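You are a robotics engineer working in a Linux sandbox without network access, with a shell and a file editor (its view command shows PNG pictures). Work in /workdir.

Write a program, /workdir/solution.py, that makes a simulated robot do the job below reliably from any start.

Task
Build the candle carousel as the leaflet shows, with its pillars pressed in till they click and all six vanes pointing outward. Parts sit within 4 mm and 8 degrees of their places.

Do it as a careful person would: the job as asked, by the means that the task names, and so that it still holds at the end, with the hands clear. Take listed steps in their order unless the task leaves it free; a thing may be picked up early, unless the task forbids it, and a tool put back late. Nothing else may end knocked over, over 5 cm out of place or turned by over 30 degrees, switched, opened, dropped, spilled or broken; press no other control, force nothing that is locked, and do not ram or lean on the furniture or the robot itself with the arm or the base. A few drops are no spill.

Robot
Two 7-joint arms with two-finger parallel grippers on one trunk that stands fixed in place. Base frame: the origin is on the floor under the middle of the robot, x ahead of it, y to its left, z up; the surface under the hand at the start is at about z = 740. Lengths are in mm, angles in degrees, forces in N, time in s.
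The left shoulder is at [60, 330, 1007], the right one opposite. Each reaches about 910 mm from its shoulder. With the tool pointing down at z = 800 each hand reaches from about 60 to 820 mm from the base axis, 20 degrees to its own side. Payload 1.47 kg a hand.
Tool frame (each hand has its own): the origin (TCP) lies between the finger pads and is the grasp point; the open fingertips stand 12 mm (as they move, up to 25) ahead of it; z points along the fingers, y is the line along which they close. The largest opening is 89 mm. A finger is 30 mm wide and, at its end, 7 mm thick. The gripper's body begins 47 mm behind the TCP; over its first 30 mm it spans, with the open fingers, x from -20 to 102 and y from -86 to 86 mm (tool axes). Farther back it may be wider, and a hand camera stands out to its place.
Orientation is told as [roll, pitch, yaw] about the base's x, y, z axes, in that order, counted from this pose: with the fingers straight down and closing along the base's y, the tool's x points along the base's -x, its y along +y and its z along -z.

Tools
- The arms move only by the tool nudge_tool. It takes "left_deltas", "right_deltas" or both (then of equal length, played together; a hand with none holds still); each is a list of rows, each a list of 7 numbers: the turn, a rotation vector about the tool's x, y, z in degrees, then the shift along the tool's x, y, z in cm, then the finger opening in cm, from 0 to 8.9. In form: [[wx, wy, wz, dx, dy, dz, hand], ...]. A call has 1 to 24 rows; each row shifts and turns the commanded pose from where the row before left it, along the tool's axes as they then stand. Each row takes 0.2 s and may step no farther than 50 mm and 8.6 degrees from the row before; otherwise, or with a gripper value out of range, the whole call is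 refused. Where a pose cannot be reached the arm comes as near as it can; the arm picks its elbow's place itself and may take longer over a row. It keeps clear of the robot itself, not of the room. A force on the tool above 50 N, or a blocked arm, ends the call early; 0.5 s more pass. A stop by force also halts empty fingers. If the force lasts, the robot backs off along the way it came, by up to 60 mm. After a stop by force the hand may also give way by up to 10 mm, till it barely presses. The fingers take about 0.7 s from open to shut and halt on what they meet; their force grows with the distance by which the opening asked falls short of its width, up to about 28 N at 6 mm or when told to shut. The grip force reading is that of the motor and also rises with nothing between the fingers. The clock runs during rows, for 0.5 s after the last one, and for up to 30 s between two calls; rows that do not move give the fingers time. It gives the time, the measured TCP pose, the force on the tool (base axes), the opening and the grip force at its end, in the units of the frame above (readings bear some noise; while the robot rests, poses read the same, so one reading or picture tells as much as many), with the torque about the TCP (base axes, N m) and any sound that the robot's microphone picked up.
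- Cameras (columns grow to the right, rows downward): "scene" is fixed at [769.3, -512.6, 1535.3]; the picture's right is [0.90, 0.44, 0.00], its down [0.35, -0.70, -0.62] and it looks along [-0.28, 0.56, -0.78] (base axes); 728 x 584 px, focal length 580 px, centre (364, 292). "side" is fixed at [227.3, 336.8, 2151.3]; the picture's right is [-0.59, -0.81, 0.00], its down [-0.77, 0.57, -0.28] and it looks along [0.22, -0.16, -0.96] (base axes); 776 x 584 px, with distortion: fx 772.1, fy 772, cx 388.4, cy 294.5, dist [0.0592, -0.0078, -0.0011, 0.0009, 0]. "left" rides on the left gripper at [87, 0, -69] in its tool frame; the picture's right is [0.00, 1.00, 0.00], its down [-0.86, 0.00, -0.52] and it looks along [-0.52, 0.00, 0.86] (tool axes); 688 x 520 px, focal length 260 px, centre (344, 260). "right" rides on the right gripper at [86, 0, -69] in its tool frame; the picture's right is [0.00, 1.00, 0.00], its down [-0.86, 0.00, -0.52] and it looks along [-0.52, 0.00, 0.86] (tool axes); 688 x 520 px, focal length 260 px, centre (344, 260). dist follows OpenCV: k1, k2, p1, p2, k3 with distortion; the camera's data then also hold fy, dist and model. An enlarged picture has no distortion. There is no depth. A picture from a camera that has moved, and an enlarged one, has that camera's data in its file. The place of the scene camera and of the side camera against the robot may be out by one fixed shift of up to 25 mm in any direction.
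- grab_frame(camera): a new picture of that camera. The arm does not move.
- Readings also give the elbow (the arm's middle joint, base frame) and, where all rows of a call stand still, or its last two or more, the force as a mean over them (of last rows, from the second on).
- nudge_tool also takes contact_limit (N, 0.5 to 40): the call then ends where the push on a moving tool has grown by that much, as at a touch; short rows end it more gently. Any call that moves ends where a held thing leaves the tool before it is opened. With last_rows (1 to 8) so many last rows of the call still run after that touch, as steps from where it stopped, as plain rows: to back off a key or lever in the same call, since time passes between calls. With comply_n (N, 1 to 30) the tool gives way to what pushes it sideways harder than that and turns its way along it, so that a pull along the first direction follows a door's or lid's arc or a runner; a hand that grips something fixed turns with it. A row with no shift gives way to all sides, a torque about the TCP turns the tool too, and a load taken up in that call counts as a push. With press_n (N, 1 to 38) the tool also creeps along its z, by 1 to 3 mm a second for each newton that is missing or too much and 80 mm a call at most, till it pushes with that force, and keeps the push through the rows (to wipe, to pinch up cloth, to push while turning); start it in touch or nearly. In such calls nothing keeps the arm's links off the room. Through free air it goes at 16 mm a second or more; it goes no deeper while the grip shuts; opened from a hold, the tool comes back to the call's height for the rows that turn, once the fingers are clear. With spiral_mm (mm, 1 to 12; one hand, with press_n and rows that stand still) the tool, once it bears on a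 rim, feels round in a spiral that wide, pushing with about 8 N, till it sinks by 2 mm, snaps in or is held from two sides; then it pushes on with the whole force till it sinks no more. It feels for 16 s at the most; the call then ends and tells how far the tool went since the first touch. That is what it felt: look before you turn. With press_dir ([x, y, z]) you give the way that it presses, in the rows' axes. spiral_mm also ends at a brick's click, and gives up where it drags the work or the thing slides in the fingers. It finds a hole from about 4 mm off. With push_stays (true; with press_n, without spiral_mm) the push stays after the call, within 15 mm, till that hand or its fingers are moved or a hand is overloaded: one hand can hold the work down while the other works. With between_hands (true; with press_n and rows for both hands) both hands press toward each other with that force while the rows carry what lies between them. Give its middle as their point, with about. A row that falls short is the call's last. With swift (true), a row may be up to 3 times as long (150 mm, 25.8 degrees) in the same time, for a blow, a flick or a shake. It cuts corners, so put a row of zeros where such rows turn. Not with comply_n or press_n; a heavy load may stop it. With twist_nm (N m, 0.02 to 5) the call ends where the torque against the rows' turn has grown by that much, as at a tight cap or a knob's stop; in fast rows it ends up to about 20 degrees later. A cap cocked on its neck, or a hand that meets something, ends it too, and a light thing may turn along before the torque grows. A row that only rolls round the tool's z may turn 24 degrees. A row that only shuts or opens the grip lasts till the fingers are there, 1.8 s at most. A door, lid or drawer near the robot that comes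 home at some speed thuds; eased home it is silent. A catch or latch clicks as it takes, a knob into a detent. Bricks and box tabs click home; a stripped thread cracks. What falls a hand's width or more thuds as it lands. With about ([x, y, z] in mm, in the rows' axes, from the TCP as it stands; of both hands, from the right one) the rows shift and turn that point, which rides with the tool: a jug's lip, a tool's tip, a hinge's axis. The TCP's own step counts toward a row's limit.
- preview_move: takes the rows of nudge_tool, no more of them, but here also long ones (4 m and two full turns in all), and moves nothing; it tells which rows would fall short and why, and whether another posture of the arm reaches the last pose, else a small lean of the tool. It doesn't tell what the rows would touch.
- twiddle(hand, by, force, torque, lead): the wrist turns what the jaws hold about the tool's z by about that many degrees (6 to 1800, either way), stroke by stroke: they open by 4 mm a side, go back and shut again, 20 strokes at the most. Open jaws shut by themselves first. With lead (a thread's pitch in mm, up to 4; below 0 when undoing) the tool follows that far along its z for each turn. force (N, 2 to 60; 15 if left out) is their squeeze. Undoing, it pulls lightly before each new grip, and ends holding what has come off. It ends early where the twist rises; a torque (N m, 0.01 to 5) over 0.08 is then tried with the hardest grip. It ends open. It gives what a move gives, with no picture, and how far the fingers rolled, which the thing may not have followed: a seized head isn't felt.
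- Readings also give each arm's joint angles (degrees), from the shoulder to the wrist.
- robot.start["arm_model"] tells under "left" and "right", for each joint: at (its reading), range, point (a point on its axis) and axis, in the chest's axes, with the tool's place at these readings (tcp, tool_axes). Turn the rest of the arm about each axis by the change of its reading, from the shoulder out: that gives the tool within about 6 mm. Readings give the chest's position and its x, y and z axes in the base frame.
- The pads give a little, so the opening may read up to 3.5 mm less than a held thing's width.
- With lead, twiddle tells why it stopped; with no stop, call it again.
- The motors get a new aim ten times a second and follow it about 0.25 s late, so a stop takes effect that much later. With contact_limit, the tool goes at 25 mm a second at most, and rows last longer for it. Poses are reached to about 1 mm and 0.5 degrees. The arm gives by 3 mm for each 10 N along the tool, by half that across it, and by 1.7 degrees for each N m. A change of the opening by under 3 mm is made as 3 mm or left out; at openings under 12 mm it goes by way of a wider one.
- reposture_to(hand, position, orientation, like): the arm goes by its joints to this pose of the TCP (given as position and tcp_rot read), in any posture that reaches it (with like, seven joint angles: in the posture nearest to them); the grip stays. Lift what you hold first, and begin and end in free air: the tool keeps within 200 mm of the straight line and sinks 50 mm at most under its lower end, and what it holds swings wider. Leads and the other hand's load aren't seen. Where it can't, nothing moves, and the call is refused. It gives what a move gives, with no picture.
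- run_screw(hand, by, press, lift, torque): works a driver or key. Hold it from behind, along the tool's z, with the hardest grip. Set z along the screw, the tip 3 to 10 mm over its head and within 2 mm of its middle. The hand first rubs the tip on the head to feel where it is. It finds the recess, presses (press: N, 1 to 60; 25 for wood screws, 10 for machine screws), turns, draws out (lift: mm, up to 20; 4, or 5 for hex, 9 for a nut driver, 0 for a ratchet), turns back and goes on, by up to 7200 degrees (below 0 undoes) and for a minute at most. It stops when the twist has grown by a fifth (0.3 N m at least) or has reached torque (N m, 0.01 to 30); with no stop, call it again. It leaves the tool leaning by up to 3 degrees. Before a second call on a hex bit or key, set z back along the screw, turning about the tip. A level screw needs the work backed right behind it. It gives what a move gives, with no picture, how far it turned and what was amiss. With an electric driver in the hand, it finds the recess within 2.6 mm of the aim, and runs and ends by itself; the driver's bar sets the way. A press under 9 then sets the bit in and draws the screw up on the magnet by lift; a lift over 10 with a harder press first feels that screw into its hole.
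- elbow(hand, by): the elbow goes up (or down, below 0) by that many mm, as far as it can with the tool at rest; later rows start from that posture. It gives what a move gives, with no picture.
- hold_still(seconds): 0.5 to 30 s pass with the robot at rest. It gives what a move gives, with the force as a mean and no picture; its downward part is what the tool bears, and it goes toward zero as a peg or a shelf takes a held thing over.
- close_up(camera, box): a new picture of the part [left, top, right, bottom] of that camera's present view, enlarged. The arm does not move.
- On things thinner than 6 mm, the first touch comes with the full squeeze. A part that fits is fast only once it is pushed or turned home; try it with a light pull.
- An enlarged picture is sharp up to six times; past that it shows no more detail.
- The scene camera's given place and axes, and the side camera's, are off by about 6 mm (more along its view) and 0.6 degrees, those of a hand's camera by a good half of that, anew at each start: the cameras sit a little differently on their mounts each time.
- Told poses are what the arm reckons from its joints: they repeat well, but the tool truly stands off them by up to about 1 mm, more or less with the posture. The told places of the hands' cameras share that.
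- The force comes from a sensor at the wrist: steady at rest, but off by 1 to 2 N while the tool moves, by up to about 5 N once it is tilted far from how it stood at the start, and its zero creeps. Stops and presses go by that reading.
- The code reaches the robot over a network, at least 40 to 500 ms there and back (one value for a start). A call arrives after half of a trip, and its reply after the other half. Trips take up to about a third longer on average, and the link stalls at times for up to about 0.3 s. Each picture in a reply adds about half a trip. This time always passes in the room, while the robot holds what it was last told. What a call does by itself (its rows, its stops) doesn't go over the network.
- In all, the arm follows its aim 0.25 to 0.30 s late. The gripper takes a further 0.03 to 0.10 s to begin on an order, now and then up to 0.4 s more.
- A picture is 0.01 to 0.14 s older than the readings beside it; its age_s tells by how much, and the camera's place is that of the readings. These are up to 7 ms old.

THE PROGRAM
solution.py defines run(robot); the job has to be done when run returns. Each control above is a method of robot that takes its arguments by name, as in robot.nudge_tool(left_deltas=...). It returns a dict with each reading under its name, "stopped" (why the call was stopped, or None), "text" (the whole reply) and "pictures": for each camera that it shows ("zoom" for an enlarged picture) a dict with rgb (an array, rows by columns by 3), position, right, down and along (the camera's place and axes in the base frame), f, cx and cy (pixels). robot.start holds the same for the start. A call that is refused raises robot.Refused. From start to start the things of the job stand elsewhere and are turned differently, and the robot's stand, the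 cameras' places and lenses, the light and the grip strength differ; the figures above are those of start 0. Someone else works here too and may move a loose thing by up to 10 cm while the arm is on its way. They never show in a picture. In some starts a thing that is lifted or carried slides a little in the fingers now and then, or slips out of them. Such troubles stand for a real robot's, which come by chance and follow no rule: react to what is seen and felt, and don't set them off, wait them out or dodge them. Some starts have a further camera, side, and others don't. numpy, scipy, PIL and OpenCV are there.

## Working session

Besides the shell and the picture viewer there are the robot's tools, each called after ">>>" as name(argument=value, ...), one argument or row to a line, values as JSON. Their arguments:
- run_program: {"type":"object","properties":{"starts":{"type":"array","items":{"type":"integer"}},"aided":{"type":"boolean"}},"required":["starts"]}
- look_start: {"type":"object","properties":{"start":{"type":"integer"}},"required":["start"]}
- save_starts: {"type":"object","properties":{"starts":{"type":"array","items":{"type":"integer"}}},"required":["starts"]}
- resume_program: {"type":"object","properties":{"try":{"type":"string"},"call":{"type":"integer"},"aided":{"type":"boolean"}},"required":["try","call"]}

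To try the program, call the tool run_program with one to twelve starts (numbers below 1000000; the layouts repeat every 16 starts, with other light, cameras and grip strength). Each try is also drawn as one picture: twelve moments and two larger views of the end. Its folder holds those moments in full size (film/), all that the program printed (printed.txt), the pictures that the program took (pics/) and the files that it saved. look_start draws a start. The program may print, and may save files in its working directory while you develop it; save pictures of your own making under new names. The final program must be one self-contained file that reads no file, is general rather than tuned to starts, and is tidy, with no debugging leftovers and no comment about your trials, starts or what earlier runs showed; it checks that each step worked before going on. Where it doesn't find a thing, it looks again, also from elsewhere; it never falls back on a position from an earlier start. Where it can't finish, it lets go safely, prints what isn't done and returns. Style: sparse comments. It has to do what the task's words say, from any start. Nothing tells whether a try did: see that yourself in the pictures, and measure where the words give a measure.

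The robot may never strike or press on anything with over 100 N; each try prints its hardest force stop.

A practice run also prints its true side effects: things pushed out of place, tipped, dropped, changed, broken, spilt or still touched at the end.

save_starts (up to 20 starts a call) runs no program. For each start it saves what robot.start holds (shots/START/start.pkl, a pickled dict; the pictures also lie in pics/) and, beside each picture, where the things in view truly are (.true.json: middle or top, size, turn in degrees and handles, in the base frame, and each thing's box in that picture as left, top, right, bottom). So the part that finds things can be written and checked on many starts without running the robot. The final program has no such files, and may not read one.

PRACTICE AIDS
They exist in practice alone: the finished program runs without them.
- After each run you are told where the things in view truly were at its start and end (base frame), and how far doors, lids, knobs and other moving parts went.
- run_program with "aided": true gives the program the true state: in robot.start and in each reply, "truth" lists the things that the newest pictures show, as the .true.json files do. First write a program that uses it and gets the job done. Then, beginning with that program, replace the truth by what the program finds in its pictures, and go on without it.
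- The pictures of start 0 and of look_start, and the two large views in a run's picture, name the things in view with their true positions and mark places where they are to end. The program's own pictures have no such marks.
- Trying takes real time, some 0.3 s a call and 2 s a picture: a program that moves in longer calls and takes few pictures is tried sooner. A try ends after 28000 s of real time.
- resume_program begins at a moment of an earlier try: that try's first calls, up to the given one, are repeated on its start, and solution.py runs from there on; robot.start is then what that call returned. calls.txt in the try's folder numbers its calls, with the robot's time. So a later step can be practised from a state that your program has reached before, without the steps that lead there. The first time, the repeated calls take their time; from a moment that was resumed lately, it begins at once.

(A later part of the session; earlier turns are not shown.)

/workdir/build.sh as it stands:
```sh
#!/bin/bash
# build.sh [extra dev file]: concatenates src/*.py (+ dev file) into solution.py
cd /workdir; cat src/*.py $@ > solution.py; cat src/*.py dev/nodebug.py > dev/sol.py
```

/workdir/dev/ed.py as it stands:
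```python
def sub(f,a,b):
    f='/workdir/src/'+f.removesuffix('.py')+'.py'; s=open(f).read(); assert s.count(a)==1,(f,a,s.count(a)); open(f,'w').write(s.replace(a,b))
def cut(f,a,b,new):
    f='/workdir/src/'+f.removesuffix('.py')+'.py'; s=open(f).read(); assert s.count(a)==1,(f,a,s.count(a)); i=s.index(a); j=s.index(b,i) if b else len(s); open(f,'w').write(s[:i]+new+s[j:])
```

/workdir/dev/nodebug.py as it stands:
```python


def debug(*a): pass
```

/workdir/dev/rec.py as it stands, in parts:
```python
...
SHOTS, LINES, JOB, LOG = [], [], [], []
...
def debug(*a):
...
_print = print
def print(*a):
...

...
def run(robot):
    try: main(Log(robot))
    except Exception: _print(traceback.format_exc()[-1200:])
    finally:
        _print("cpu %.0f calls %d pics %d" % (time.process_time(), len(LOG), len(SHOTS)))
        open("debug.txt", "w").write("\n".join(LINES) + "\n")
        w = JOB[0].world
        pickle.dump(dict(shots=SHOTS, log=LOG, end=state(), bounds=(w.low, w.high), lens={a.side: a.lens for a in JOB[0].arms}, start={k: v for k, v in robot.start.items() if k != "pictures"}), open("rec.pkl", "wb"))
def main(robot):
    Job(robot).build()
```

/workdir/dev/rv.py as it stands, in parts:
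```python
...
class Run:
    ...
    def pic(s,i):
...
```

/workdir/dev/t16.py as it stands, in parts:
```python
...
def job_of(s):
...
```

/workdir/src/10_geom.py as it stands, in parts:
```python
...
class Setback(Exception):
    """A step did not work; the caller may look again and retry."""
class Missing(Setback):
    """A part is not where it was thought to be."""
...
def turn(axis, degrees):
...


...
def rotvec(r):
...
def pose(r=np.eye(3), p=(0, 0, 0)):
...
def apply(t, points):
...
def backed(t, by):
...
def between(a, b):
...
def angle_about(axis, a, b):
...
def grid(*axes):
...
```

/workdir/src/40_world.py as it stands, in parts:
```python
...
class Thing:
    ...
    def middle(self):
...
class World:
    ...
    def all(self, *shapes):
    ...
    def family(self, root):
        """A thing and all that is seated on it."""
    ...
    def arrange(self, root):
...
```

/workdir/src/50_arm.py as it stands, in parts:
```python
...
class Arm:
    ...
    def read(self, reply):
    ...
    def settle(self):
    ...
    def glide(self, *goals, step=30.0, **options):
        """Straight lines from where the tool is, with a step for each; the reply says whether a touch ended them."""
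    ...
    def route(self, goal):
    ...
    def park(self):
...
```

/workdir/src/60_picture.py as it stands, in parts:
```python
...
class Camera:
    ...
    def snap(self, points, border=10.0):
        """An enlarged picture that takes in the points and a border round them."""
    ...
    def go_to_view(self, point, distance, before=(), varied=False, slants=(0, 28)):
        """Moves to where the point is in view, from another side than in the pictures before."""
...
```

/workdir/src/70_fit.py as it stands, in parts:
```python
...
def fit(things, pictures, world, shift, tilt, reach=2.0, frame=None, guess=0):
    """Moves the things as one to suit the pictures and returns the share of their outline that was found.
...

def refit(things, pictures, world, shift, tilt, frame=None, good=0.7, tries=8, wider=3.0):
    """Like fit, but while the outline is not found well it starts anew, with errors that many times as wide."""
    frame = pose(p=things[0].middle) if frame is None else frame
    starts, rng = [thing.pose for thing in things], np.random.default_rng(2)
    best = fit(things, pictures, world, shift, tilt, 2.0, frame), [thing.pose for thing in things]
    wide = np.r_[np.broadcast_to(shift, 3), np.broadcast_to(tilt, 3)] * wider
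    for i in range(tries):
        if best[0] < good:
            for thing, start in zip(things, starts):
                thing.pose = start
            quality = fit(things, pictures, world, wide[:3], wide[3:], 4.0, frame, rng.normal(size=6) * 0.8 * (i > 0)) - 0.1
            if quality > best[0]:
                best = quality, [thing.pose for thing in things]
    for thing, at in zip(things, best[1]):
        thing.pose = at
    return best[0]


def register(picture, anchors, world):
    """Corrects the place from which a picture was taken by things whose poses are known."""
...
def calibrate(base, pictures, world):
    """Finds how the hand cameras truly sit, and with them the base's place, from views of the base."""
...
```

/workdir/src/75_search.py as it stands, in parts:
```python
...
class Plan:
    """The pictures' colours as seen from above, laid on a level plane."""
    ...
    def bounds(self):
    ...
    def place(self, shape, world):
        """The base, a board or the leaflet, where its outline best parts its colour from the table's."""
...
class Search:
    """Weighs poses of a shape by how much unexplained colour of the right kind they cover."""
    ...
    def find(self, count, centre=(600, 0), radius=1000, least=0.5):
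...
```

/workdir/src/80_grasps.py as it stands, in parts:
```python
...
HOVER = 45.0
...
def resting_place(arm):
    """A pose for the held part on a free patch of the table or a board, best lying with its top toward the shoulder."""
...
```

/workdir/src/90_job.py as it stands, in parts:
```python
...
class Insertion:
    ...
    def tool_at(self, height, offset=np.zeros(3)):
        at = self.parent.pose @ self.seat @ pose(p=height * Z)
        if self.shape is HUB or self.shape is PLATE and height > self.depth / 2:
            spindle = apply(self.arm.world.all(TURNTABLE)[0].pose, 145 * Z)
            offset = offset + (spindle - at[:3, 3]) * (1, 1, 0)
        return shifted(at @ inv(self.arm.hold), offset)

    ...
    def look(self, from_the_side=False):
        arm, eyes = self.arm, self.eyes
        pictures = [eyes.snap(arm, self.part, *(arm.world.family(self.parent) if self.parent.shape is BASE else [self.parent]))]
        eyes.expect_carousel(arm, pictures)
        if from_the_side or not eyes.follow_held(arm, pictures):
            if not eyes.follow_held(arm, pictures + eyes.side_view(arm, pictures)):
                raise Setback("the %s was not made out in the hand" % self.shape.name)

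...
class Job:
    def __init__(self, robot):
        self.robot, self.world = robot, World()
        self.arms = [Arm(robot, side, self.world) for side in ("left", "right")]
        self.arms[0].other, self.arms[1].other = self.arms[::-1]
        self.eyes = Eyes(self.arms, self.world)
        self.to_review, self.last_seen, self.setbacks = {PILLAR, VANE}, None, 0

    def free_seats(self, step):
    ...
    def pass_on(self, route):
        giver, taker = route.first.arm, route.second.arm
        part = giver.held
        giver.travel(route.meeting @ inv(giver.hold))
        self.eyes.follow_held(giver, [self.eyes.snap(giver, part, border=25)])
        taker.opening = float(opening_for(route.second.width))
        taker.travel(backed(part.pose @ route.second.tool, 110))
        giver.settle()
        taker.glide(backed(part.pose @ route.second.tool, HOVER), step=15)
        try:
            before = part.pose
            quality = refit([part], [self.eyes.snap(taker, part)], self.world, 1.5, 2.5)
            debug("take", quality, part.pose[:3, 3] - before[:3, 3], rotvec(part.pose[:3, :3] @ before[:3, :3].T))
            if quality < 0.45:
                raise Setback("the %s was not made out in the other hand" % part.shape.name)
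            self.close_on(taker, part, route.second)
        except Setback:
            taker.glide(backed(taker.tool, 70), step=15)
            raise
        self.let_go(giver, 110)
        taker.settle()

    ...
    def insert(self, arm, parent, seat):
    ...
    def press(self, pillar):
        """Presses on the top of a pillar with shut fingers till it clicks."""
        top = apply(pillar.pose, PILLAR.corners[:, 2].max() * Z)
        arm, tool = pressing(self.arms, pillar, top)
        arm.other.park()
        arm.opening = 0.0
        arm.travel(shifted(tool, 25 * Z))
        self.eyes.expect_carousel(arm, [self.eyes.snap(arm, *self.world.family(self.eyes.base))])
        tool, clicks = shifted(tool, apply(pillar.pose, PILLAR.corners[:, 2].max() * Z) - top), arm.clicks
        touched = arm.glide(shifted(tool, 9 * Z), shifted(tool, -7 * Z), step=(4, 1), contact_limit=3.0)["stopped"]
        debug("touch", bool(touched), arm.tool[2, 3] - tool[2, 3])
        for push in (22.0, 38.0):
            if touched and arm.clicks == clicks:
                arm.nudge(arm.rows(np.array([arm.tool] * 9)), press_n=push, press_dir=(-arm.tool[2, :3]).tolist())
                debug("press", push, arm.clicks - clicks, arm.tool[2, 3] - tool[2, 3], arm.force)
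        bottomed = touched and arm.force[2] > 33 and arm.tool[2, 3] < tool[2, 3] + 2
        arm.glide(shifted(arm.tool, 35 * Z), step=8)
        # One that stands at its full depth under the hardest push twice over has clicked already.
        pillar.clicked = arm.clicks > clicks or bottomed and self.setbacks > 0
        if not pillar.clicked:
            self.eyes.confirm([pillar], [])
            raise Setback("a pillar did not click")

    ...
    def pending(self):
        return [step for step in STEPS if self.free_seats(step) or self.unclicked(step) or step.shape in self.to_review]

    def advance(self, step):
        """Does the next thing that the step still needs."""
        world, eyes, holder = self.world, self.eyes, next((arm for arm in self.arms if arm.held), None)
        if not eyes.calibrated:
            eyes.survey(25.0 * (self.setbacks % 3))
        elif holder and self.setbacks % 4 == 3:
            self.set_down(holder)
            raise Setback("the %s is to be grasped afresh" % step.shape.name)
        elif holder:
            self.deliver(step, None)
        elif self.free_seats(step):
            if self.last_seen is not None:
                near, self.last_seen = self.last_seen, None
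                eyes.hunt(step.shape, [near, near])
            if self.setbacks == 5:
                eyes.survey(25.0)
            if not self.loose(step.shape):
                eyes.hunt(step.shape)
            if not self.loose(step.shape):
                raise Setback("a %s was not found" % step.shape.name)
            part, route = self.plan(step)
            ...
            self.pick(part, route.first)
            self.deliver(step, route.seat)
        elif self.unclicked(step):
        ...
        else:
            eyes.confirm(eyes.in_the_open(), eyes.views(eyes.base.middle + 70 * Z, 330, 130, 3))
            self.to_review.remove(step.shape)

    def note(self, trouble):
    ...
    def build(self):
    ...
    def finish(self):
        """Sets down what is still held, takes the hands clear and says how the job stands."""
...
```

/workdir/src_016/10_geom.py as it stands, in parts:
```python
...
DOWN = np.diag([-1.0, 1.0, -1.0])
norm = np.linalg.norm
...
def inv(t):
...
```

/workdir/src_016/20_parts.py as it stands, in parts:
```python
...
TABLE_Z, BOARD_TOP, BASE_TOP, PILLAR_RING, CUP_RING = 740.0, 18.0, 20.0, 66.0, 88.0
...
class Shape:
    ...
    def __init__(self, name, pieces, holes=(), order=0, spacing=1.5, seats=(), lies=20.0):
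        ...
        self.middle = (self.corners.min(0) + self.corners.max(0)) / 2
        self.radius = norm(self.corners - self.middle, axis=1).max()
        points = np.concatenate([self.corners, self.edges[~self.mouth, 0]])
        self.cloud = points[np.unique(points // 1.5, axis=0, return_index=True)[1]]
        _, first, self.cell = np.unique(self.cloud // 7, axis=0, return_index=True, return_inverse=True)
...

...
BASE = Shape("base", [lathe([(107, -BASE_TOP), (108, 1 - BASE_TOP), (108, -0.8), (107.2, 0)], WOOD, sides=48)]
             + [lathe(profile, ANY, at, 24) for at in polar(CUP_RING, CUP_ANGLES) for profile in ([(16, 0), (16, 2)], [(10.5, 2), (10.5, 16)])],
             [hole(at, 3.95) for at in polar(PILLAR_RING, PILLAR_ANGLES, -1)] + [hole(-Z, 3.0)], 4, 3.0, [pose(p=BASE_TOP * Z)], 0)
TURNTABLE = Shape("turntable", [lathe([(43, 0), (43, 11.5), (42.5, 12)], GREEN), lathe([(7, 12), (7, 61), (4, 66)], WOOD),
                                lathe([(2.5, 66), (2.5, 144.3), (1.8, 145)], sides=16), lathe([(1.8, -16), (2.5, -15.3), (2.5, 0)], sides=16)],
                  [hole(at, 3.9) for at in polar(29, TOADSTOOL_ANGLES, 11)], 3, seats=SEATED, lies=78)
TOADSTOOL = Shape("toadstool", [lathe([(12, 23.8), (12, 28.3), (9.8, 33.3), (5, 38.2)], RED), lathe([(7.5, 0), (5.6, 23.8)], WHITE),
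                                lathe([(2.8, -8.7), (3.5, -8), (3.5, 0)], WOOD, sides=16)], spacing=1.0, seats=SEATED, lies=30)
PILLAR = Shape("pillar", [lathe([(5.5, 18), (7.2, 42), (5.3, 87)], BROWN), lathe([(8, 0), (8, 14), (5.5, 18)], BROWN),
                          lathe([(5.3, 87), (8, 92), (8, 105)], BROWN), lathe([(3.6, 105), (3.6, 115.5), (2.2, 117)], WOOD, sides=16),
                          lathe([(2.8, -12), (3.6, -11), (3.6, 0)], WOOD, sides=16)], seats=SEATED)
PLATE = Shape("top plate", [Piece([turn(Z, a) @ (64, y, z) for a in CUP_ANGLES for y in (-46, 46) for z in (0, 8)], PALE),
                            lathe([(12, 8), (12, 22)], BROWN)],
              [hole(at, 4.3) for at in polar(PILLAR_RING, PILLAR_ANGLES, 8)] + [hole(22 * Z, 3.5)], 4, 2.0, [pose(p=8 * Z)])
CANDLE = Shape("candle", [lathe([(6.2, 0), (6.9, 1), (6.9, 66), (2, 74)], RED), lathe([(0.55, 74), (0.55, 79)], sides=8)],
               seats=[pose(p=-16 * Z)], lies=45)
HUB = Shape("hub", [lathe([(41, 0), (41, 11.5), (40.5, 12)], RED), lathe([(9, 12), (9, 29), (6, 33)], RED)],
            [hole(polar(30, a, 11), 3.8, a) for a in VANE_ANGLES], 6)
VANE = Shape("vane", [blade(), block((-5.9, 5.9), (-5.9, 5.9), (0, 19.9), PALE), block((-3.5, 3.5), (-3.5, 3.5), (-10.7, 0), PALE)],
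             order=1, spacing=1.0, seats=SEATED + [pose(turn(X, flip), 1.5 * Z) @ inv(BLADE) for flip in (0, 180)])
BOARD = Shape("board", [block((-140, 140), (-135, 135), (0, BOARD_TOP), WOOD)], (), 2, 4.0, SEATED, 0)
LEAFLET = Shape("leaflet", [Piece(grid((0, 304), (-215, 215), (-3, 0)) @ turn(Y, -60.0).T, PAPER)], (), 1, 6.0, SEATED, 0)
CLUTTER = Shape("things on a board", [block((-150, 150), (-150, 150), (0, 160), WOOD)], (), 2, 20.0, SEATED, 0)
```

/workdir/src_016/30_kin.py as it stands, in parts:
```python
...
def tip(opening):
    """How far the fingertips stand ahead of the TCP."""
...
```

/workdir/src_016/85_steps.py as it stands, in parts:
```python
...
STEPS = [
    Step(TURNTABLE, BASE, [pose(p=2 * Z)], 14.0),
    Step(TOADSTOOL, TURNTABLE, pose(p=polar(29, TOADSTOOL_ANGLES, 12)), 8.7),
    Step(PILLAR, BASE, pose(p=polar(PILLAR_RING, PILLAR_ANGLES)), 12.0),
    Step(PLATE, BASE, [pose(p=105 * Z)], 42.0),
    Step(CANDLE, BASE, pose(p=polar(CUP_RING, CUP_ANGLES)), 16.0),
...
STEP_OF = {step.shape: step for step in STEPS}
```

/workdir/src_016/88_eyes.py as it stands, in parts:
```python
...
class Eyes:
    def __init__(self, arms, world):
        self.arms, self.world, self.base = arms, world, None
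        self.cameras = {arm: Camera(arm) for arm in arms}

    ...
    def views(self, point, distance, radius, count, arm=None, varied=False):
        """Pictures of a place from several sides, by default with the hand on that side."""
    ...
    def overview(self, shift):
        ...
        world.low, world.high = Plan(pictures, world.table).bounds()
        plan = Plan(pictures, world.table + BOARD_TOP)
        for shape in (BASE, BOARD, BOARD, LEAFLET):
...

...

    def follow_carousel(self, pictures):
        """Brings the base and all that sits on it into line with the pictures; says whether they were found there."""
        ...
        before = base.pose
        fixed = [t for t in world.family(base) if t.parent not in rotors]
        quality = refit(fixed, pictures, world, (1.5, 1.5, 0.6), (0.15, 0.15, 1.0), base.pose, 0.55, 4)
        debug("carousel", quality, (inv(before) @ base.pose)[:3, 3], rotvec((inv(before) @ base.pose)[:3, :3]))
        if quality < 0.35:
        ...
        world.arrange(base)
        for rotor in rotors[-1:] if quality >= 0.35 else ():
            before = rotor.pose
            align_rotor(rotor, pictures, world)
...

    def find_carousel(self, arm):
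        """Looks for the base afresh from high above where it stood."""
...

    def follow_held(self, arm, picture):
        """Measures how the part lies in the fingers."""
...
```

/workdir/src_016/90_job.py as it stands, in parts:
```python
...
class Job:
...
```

```bash
cd /workdir && python - <<'E'
import sys; sys.path.insert(0,'dev')
from ed import *
sub('88_eyes','self.arms, self.world, self.base = arms, world, None','self.arms, self.world, self.base, self.height, self.ready = arms, world, None, None, False')
cut('88_eyes','        plan = Plan(pictures, world.table + BOARD_TOP)','    def follow_carousel(','''        world.things = [t for t in world.things if self.ready and t.shape not in (BOARD, LEAFLET)]
        plan = Plan(pictures, world.table + BOARD_TOP)
        for shape in (BASE, BOARD, BOARD, LEAFLET)[self.ready:]:
            thing = (Plan(pictures, world.table) if shape is LEAFLET else plan).place(shape, world)
            if thing.quality > (1.3 if shape is BASE else 0.4):
                world.things.append(thing)
        if not world.all(BASE):
            raise Setback("the base was not seen")
        self.base = world.all(BASE)[0]
        return pictures

    def survey(self, shift):
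        """Finds the base, the boards, the leaflet and the loose parts; the first time it also calibrates the cameras."""
        world = self.world
        wide, close, areas = self.overview(shift), [], []
        boards = sorted(world.all(BOARD), key=lambda board: -board.middle[1])
        world.things += [Thing(CLUTTER, board.pose) for board in boards]
        try:
            for arm, own, board in zip(self.arms, wide, boards + [None] * 2):
                if not self.ready:
                    close += self.views(self.base.pose[:3, 3], 230, 120, 5, arm, varied=True)
                if board:
                    areas.append((board.middle, [own] + self.views(board.middle, 430, 235, 3)))
        finally:
            world.things = [t for t in world.things if t.parent or t.shape in (BASE, BOARD, LEAFLET)]
        if not self.ready:
            calibrate(self.base, close, world)
            self.height, self.ready = self.base.pose[2, 3], True
        everything = [picture for _, pictures in areas for picture in pictures]
        world.low, world.high = Plan(wide + everything, world.table).bounds()
        for thing in world.all(BOARD, LEAFLET):
            fit([thing], everything, world, (10, 10, 0.1), (0.01, 0.01, 4), 10)
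        for picture in everything:
            register(picture, world.all(BASE, BOARD), world)
        for shape in (PLATE, TURNTABLE, HUB, CANDLE, TOADSTOOL, PILLAR, VANE):
            for centre, pictures in areas[::-1] if shape in (PILLAR, VANE) else areas:
                if self.lacking(shape):
                    Search(shape, pictures, world).find(self.lacking(shape), centre[:2], 320)

    def lacking(self, shape):
        return len(STEP_OF[shape].seats) - len(self.world.all(shape))

    def hunt(self, shape, near=None):
        """Looks for lacking parts round the place where one was last seen or, without that, all over the table."""
        world = self.world
        if near is None:
            spots = grid(world.low[0] + np.array([140, 400]), np.linspace(world.low[1] + 170, world.high[1] - 150, 4), [world.table])
            looks = [(spot, 430, 240, 3) for spot in sorted(spots, key=lambda spot: norm(spot - self.base.middle))]
        else:
            looks = [(np.r_[near[:2], world.table + BOARD_TOP], *size) for size in ((330, 160, 2), (430, 240, 3))]
        for spot, *size in looks:
            pictures = self.views(spot, *size) if self.lacking(shape) else []
            for picture in pictures:
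                register(picture, world.all(BASE, BOARD), world)
            if pictures:
                Search(shape, pictures, world).find(self.lacking(shape), spot[:2], 260, 0.6)

    def fixtures(self):
        """The base and what sits on it, without the rotors' loads."""
        return [t for t in self.world.family(self.base) if t is self.base or t.parent is self.base]

''')
cut('88_eyes','        fixed = [t for t in world.family(base) if t.parent not in rotors]','        debug("carousel"','''        quality = refit(self.fixtures(), pictures, world, (1.5, 1.5, 0.6), (0.15, 0.15, 1.0), base.pose, 0.55, 4)
''')
sub('88_eyes','''        for rotor in rotors[-1:] if quality >= 0.35 else ():
''','''        for rotor in [t for t in rotors if t.shape is HUB or not any(p.parent for p in world.all(PLATE))] if quality >= 0.35 else ():
''')
cut('88_eyes','    def follow_held(',None,'''    def expect_carousel(self, arm, pictures):
        if not self.follow_carousel(pictures):
            self.find_carousel(arm)
            raise Setback("the base has been moved")

    def follow_held(self, arm, pictures):
        """Measures how the part lies in the fingers, where it may have slid down or swung; says whether it was seen."""
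        part, start = arm.held, arm.tool @ arm.hold
        down = turn(arm.tool[:3, 1], angle_about(arm.tool[:3, 1], arm.tool[:3, 2], -Z))
        frame = pose(down @ arm.tool[:3, :3], apply(arm.tool, (tip(arm.width) - 8) * Z))
        moves = [(0, 0, 0.0, 1.0)] + [(slid, 0, 0.04, 0.85) for slid in range(4, 33, 4)]
        moves += [(0, side * swung, 0.08, 0.65) for swung in (6, 12, 20, 30, 42) for side in (1, -1)]
        best = 0, start
        for slid, swung, doubt, enough in moves:
            if best[0] < enough:
                part.pose = frame @ pose(turn(Y, swung), slid * Z) @ inv(frame) @ start
                quality = fit([part], pictures, self.world, (0.8, 0.35, 1.2), (0.7, 2.0, 1.0), 2.0, frame) - doubt
                best = max(best, (quality, part.pose), key=lambda entry: entry[0])
        if best[0] < 0.6:
            part.pose = best[1]
            quality = refit([part], pictures, self.world, (0.8, 0.35, 1.2), (0.7, 2.0, 1.0), frame, tries=12, wider=np.array([2.5, 2.5, 4, 4, 4, 4]))
            best = quality, part.pose
        change = inv(frame) @ best[1] @ inv(start) @ frame
        debug("held", best[0], change[:3, 3], rotvec(change[:3, :3]))
        if best[0] > 0.45:
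            arm.hold = inv(arm.tool) @ best[1]
        part.pose = arm.tool @ arm.hold
        return best[0] > 0.45

    def side_view(self, arm, before):
        """A picture, if one can be had, that the other hand takes of a held part and of what lies under it."""
        helper, part = arm.other, arm.held
        helper.opening = 88.0
        try:
            self.cameras[helper].go_to_view(apply(part.pose, part.shape.corners[:, 2].min() * Z), 280, before, slants=(44, 62))
            pictures = [self.snap(helper, part, self.base)]
            register(pictures[0], self.fixtures(), self.world)
        except Setback:
            pictures = []
        helper.park()
        return pictures

    def measure(self, part, pictures):
        """How well a part is seen near its seat, its pose there, and whether that is within bounds."""
        seat = part.pose
        quality = refit([part], pictures, self.world, (0.6, 0.6, 2.5), (2.5, 2.5, 2.5), seat, 0.6, 5)
        found, part.pose = part.pose, seat
        off = inv(seat) @ found
        debug("check", quality, off[:3, 3], rotvec(off[:3, :3]))
        return quality, found, norm(off[:2, 3]) < 3.2 and off[2, 3] < 3.2 and between(off[:3, 2], Z) < 7.5

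    def confirm(self, parts, pictures):
        """Makes sure that parts sit in their seats, with a closer look at any that seems not to."""
        self.follow_carousel(pictures)
        for part in parts:
            quality, found, within = self.measure(part, pictures)
            closer = [] if quality > 0.52 and within else self.views(part.middle, 260, 110, 2)
            if closer:
                self.expect_carousel(closer[0].arm, closer)
                quality, found, within = self.measure(part, closer)
                if quality < 0.42:
                    raise Missing(part, "a %s is not in its place" % part.shape.name)
                if not within:
                    part.parent, part.pose = None, found
                    raise Setback("a %s does not sit well" % part.shape.name)
''')
sub('90_job','if not eyes.calibrated:','if not eyes.ready:')
sub('90_job','eyes.hunt(step.shape, [near, near])','eyes.hunt(step.shape, near)')
sub('90_job','self.to_review, self.last_seen, self.setbacks = {PILLAR, VANE}, None, 0','self.reviews, self.last_seen, self.setbacks = dict(REVIEWS), None, 0')
sub('90_job','step.shape in self.to_review]','step.shape in self.reviews]')
sub('90_job','''            eyes.confirm(eyes.in_the_open(), eyes.views(eyes.base.middle + 70 * Z, 330, 130, 3))
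            self.to_review.remove(step.shape)
''','''            eyes.confirm(world.all(*self.reviews[step.shape]), eyes.views(eyes.base.middle + 70 * Z, 330, 130, 3))
            del self.reviews[step.shape]
''')
sub('90_job','''            self.eyes.confirm([pillar], [])
''','''            self.eyes.confirm([pillar], [self.eyes.snap(arm, pillar, self.eyes.base)])
''')
open('src/85_steps.py','a').write('''# After these steps, all parts of these shapes are looked over once more.
REVIEWS = {PILLAR: (TOADSTOOL, PILLAR), VANE: (CANDLE, VANE)}
''')
s=open('dev/rec.py').read()
s=s.replace('    Job(robot).build()','    job = Job(robot)\n    job.build()\n    job.finish()').replace('_print("cpu %.0f calls %d pics %d" % (time.process_time(), len(LOG), len(SHOTS)))','_print("cpu %.0f pics %d mem %d" % (time.process_time(), len(SHOTS), __import__("resource").getrusage(0).ru_maxrss // 1024))')
open('dev/rec.py','w').write(s)
E
./build.sh dev/rec.py; cat > dev/t17.py <<'E'
"""follow_held with a prior that is off: slid / swung"""
from rv import *
from multiprocessing import Pool
import collections
def one(a):
    cv2.setNumThreads(1)
    n,s=a; r=Run(n,s); out=[]; seen=collections.Counter()
    for l in open(r.d+'/debug.txt'):
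        w=l.split()
        if w[3]!='held' or float(w[4])<.5: continue
        i=int(w[2][1:]); p=r.pic(i); W=r.world(i); arm=p.arm; part=arm.held; true=part.pose; seen[part.shape]+=1
        if seen[part.shape]>2: continue
        down=turn(arm.tool[:3,1],angle_about(arm.tool[:3,1],arm.tool[:3,2],-Z)); frame=pose(down@arm.tool[:3,:3],apply(arm.tool,(tip(arm.width)-8)*Z))
        foot=part.shape.corners[:,2].min()*Z; res=[]; t0=time.time()
        for slid,sw in ((0,0),(3,0),(6,0),(13,0),(22,0),(0,9),(0,-15),(5,5)):
            arm.hold=inv(arm.tool)@frame@pose(turn(Y,-sw),-slid*Z)@inv(frame)@true; part.pose=arm.tool@arm.hold
            ok=r.job.eyes.follow_held(arm,[p]); res.append(norm(apply(part.pose,foot)-apply(true,foot)) if ok else -1)
        out.append('%d p%d %-9s %s %.1fs'%(s,i,part.shape.name,np.array(res).round(1),(time.time()-t0)/8))
    return '\n'.join(out)
if __name__=='__main__':
    with Pool(2) as P:
        for l in P.imap(one,[(int(sys.argv[1]),int(s)) for s in sys.argv[2:]]): print(l,flush=True)
E
cd dev; export OPENBLAS_NUM_THREADS=1; python t17.py 16 0 5 7 11
```

```text
0 p19 turntable [0.3 0.8 1.3 1.9 1.3 0.5 0.4 0.3] 0.4s
0 p22 toadstool [0.  2.6 1.7 0.9 1.7 1.8 8.9 2.5] 0.3s
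0 p25 toadstool [ 0.1  1.7  1.2  0.7  1.2  5.5  9.7 19.8] 0.4s
0 p31 pillar    [0.  1.7 1.1 0.6 1.1 0.2 0.2 9.8] 0.4s
0 p34 pillar    [0.  0.5 0.9 0.4 0.9 0.9 0.9 8.6] 0.7s
0 p47 top plate [0.  0.3 0.2 0.1 0.2 0.6 0.  0.1] 0.2s
0 p50 candle    [0.1 0.4 0.7 2.8 0.7 6.8 0.3 4.8] 0.3s
0 p53 candle    [ 0.1  0.3  0.6  0.2  0.6 14.2  0.7  4. ] 0.3s
0 p62 hub       [0.1 0.3 0.5 0.8 0.5 0.2 0.1 1.3] 0.6s
0 p65 vane      [0.2 0.5 1.3 0.8 1.3 0.1 0.4 2.1] 0.3s
0 p68 vane      [0.1 0.5 1.2 2.  1.2 0.2 0.2 2.5] 0.4s
5 p21 turntable [0.1 0.7 1.6 0.8 1.6 0.6 0.6 2.7] 0.5s
5 p24 toadstool [0.2 0.9 1.7 0.7 1.7 5.  9.4 3.2] 0.3s
5 p27 toadstool [0.1 2.5 1.7 0.9 1.7 1.6 9.  2.7] 0.3s
5 p33 pillar    [0.  0.1 2.6 0.1 2.6 0.2 0.1 9.3] 0.4s
5 p36 pillar    [ 3.8  4.3  3.   3.4  3.  16.2  2.3 17.2] 0.5s
5 p49 top plate [0.2 0.3 0.5 0.6 0.5 0.3 0.3 1.2] 0.4s
5 p52 candle    [ 0.2  0.5  0.7  7.2  0.7  7.6 12.4  7.3] 0.3s
5 p55 candle    [ 0.4  0.6  0.9  2.9  0.9  8.   0.3 12.3] 0.3s
5 p64 hub       [0.2 0.4 0.5 0.7 0.5 0.5 0.2 0.9] 1.3s
5 p67 vane      [0.7 1.2 1.7 0.4 1.7 0.8 1.2 1. ] 0.3s
5 p70 vane      [0.3 1.9 1.3 0.6 1.3 0.6 0.  1. ] 0.3s
7 p19 turntable [0.4 1.  1.5 2.1 1.5 1.  0.4 0.3] 0.4s
7 p22 toadstool [0.1 0.5 0.9 0.4 0.9 1.9 0.2 4.7] 0.3s
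7 p24 toadstool [0.2 0.4 0.7 0.9 0.7 0.1 0.2 0.2] 0.3s
7 p38 pillar    [ 0.1  0.5  1.   0.4  1.  16.9  2.3  8.3] 0.3s
7 p41 pillar    [0.  0.3 0.5 0.2 0.5 2.6 0.7 8.1] 0.4s
7 p54 top plate [0.1 0.1 0.2 0.4 0.2 0.2 0.1 0.7] 0.4s
7 p57 candle    [ 0.2  0.5  0.8  6.7  0.8  6.9  0.3 11.2] 0.3s
7 p60 candle    [0.1 0.3 0.5 2.  0.5 5.5 0.8 4. ] 0.3s
7 p69 hub       [1.1 0.6 0.8 0.9 0.8 1.7 0.3 1.3] 1.4s
7 p72 vane      [0.6 0.5 1.  1.3 1.  2.1 0.5 1.6] 0.3s
7 p75 vane      [0.2 1.4 1.7 2.1 1.7 0.3 0.1 2.1] 0.2s
11 p19 turntable [0.4 0.8 1.3 1.7 1.3 0.6 0.3 1.1] 0.5s
11 p22 toadstool [ 0.2  2.1  4.1  0.8  1.4 17.4 16.3  3.1] 0.4s
11 p25 toadstool [0.1 1.7 1.1 0.6 1.1 5.5 0.2 2.6] 0.1s
11 p31 pillar    [ 0.   0.4  0.9  0.5  0.9  0.6  0.3 11.7] 0.5s
11 p34 pillar    [0.  0.1 1.7 0.1 1.7 0.2 2.5 9.1] 0.4s
11 p47 top plate [0.1 0.2 0.3 0.5 0.3 0.1 0.1 0.4] 0.4s
11 p50 candle    [0.1 0.3 1.2 0.1 1.2 6.3 0.2 2.8] 0.3s
11 p53 candle    [ 0.1  0.3  0.5  1.3  0.5 10.   0.3  8. ] 0.3s
11 p65 hub       [0.1 0.2 0.9 1.6 0.9 0.2 0.2 1. ] 0.9s
11 p68 vane      [ 0.9  1.5  2.2  3.   2.2  7.8 21.4  5.1] 0.1s
11 p70 vane      [0.5 0.8 1.2 0.8 1.2 3.6 0.6 1.7] 0.4s
```

```bash
cd /workdir && python - <<'E'
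import sys; sys.path.insert(0,'dev')
from ed import *
cut('88_eyes','    def follow_held(','    def side_view(','''    def follow_held(self, arm, pictures, most=np.inf):
        """Measures how the part lies in the fingers, where it may have slid down or swung.

        Says whether it was seen, with its foot no more than `most` from where it was expected.
        """
        part, start = arm.held, arm.tool @ arm.hold
        down = turn(arm.tool[:3, 1], angle_about(arm.tool[:3, 1], arm.tool[:3, 2], -Z))
        frame = pose(down @ arm.tool[:3, :3], apply(arm.tool, (tip(arm.width) - 8) * Z))
        shift, tilt = np.array([0.8, 0.35, 1.2]), np.array([0.7, 2.0, 1.0])

        def tried(at, doubt, wider=1.0):
            part.pose = at
            return fit([part], pictures, self.world, shift * wider, tilt * wider, 2 * wider, frame) - doubt, part.pose

        found = [tried(start, 0, len(pictures))]
        for slid, swung in grid(range(0, 33, 4), (0, 8, -8, 17, -17, 28, -28) if len(pictures) > 1 else [0])[1:]:
            if max(quality for quality, _ in found) < 0.85:
                found.append(tried(frame @ pose(turn(Y, swung), slid * Z) @ inv(frame) @ start, 0.05, len(pictures)))
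        quality, at = max(found, key=lambda entry: entry[0])
        if len(pictures) > 1:
            quality, at = tried(at, 0)
        change = inv(frame) @ at @ inv(start) @ frame
        debug("held", quality, change[:3, 3], rotvec(change[:3, :3]), len(pictures))
        seen = quality > 0.45 and norm(apply(at - start, part.shape.foot)) < most
        if seen:
            arm.hold = inv(arm.tool) @ at
        part.pose = arm.tool @ arm.hold
        return seen

''')
sub('88_eyes','apply(part.pose, part.shape.corners[:, 2].min() * Z)','apply(part.pose, part.shape.foot)')
sub('20_parts','''        self.radius = norm(self.corners - self.middle, axis=1).max()
''','''        self.radius = norm(self.corners - self.middle, axis=1).max()
        self.foot, self.top = self.corners[:, 2].min() * Z, self.corners[:, 2].max() * Z
''')
sub('90_job','top = apply(pillar.pose, PILLAR.corners[:, 2].max() * Z)','top = apply(pillar.pose, PILLAR.top)')
sub('90_job','apply(pillar.pose, PILLAR.corners[:, 2].max() * Z) - top)','apply(pillar.pose, PILLAR.top) - top)')
sub('90_job','TURNTABLE)[0].pose, 145 * Z)','TURNTABLE)[0].pose, TURNTABLE.top)')
sub('90_job','if from_the_side or not eyes.follow_held(arm, pictures):','if from_the_side or not eyes.follow_held(arm, pictures, most=3.0):')
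sub('90_job','''        self.eyes.follow_held(giver, [self.eyes.snap(giver, part, border=25)])
''','''        own = self.eyes.snap(giver, part, border=25)
''')
sub('90_job','''        giver.settle()
        taker.glide(backed(part.pose @ route.second.tool, HOVER), step=15)
''','''        if not self.eyes.follow_held(giver, [own], most=3.0):
            self.eyes.follow_held(giver, [own, self.eyes.snap(taker, part, border=30)])
        giver.settle()
        taker.glide(backed(part.pose @ route.second.tool, HOVER), step=15)
''')
sub('70_fit','good=0.7, tries=8, wider=3.0):\n    """Like fit, but while the outline is not found well it starts anew, with errors that many times as wide."""','good=0.7, tries=8):\n    """Like fit, but while the outline is not found well it starts anew, allowing for errors three times as wide."""')
sub('70_fit','np.broadcast_to(tilt, 3)] * wider','np.broadcast_to(tilt, 3)] * 3')
E
./build.sh dev/rec.py; cd dev; export OPENBLAS_NUM_THREADS=1
cat > t18.py <<'E'
"""planner incl. set-down, over layouts"""
from t16 import *
from multiprocessing import Pool
def one(s):
    job,w,pics=job_of(s); line='%d'%s
    for st in STEPS:
        t0=time.time(); line+='\n   %s'%st.shape.name[:5]
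        for k in range(12):
            if not job.free_seats(st): break
            try: p,r=job.plan(st)
            except Setback as e: line+=' | NONE '+str([round(between(t.pose[:3,2],Z)) for t in w.all(st.shape) if not t.parent]); break
            g=r.first; line+=' | t%d %s%.1f w%d l%d'%(between(p.pose[:3,2],Z),g.arm.side[0],r.cost,g.width,between((p.pose@g.tool)[:3,2],-Z))+('>%d'%r.second.width if r.second else '')
            if r.seat is None:
                a=g.arm; a.held,a.grasp,a.hold,p.hand=p,g,inv(g.tool),a
                try: p.pose=resting_place(a); line+=' DOWN %s %s'%(p.middle.round(),p.pose[:3,2].round(1))
                except Setback as e: line+=' NOPLACE'; break
                finally: a.held=p.hand=None
                continue
            p.parent,p.seat=w.all(st.parent)[0],r.seat; w.arrange(p.parent)
        line+=' %.0fs'%(time.time()-t0)
    return line
if __name__=='__main__':
    with Pool(2) as P:
        for l in P.imap(one,[int(a) for a in sys.argv[1:]] or range(16)): print(l,flush=True)
E
python t18.py 4 12
```

```text
4
   turnt | t0 l1.0 w5 l6 1s
   toads | t78 l28.0 w24 l3 DOWN [495.  39. 750.] [-0.8  0.6  0.2] | t79 r8.3 w24 l19 | t1 l3.3 w24 l7 | t0 r12.5 w24 l14 71s
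   pilla | t0 r1.7 w16 l7 | t0 r1.4 w16 l6 | t0 r1.4 w16 l0 | t0 r1.4 w16 l0 4s
   top p | t0 l1.7 w24 l6 0s
   candl | t0 l1.7 w13 l0 | t1 l1.2 w13 l5 | t0 r5.3 w13 l30 | t0 r4.7 w13 l7 92s
   hub | t0 l1.4 w18 l6 0s
   vane | t30 r6.7 w12 l7 | t31 r6.5 w12 l1 | t1 r1.8 w12 l1 | t0 r6.9 w12 l22 | t1 r7.0 w12 l31 | t0 r6.8 w12 l29 11s
12
   turnt | t0 l0.9 w5 l0 1s
   toads | t80 l29.0 w24 l6 DOWN [395.  16. 750.] [-0.5  0.8  0.2] | t179 l17.8 w15 l29>24 | t79 r10.1 w24 l20 | t0 l3.4 w24 l7 18s
   pilla | t0 l1.7 w16 l15 | t0 l1.5 w16 l6 | t0 r1.4 w16 l6 | t0 r1.4 w16 l6 5s
   top p | t0 l1.1 w24 l0 0s
   candl | t0 l1.7 w13 l0 | t0 l1.7 w13 l0 | t0 l1.1 w13 l6 | t0 l2.2 w13 l6 15s
   hub | t0 l0.8 w18 l0 0s
   vane | t86 r19.9 w12 l8>2 | t87 r12.8 w12 l64 | t0 l2.7 w12 l0 | t2 l5.9 w12 l13 | t0 l5.9 w12 l22 | t0 l5.9 w12 l22 11s
```

```bash
cd /workdir && python -m pyflakes solution.py 2>/dev/null | head
```

```text
(no output)
```

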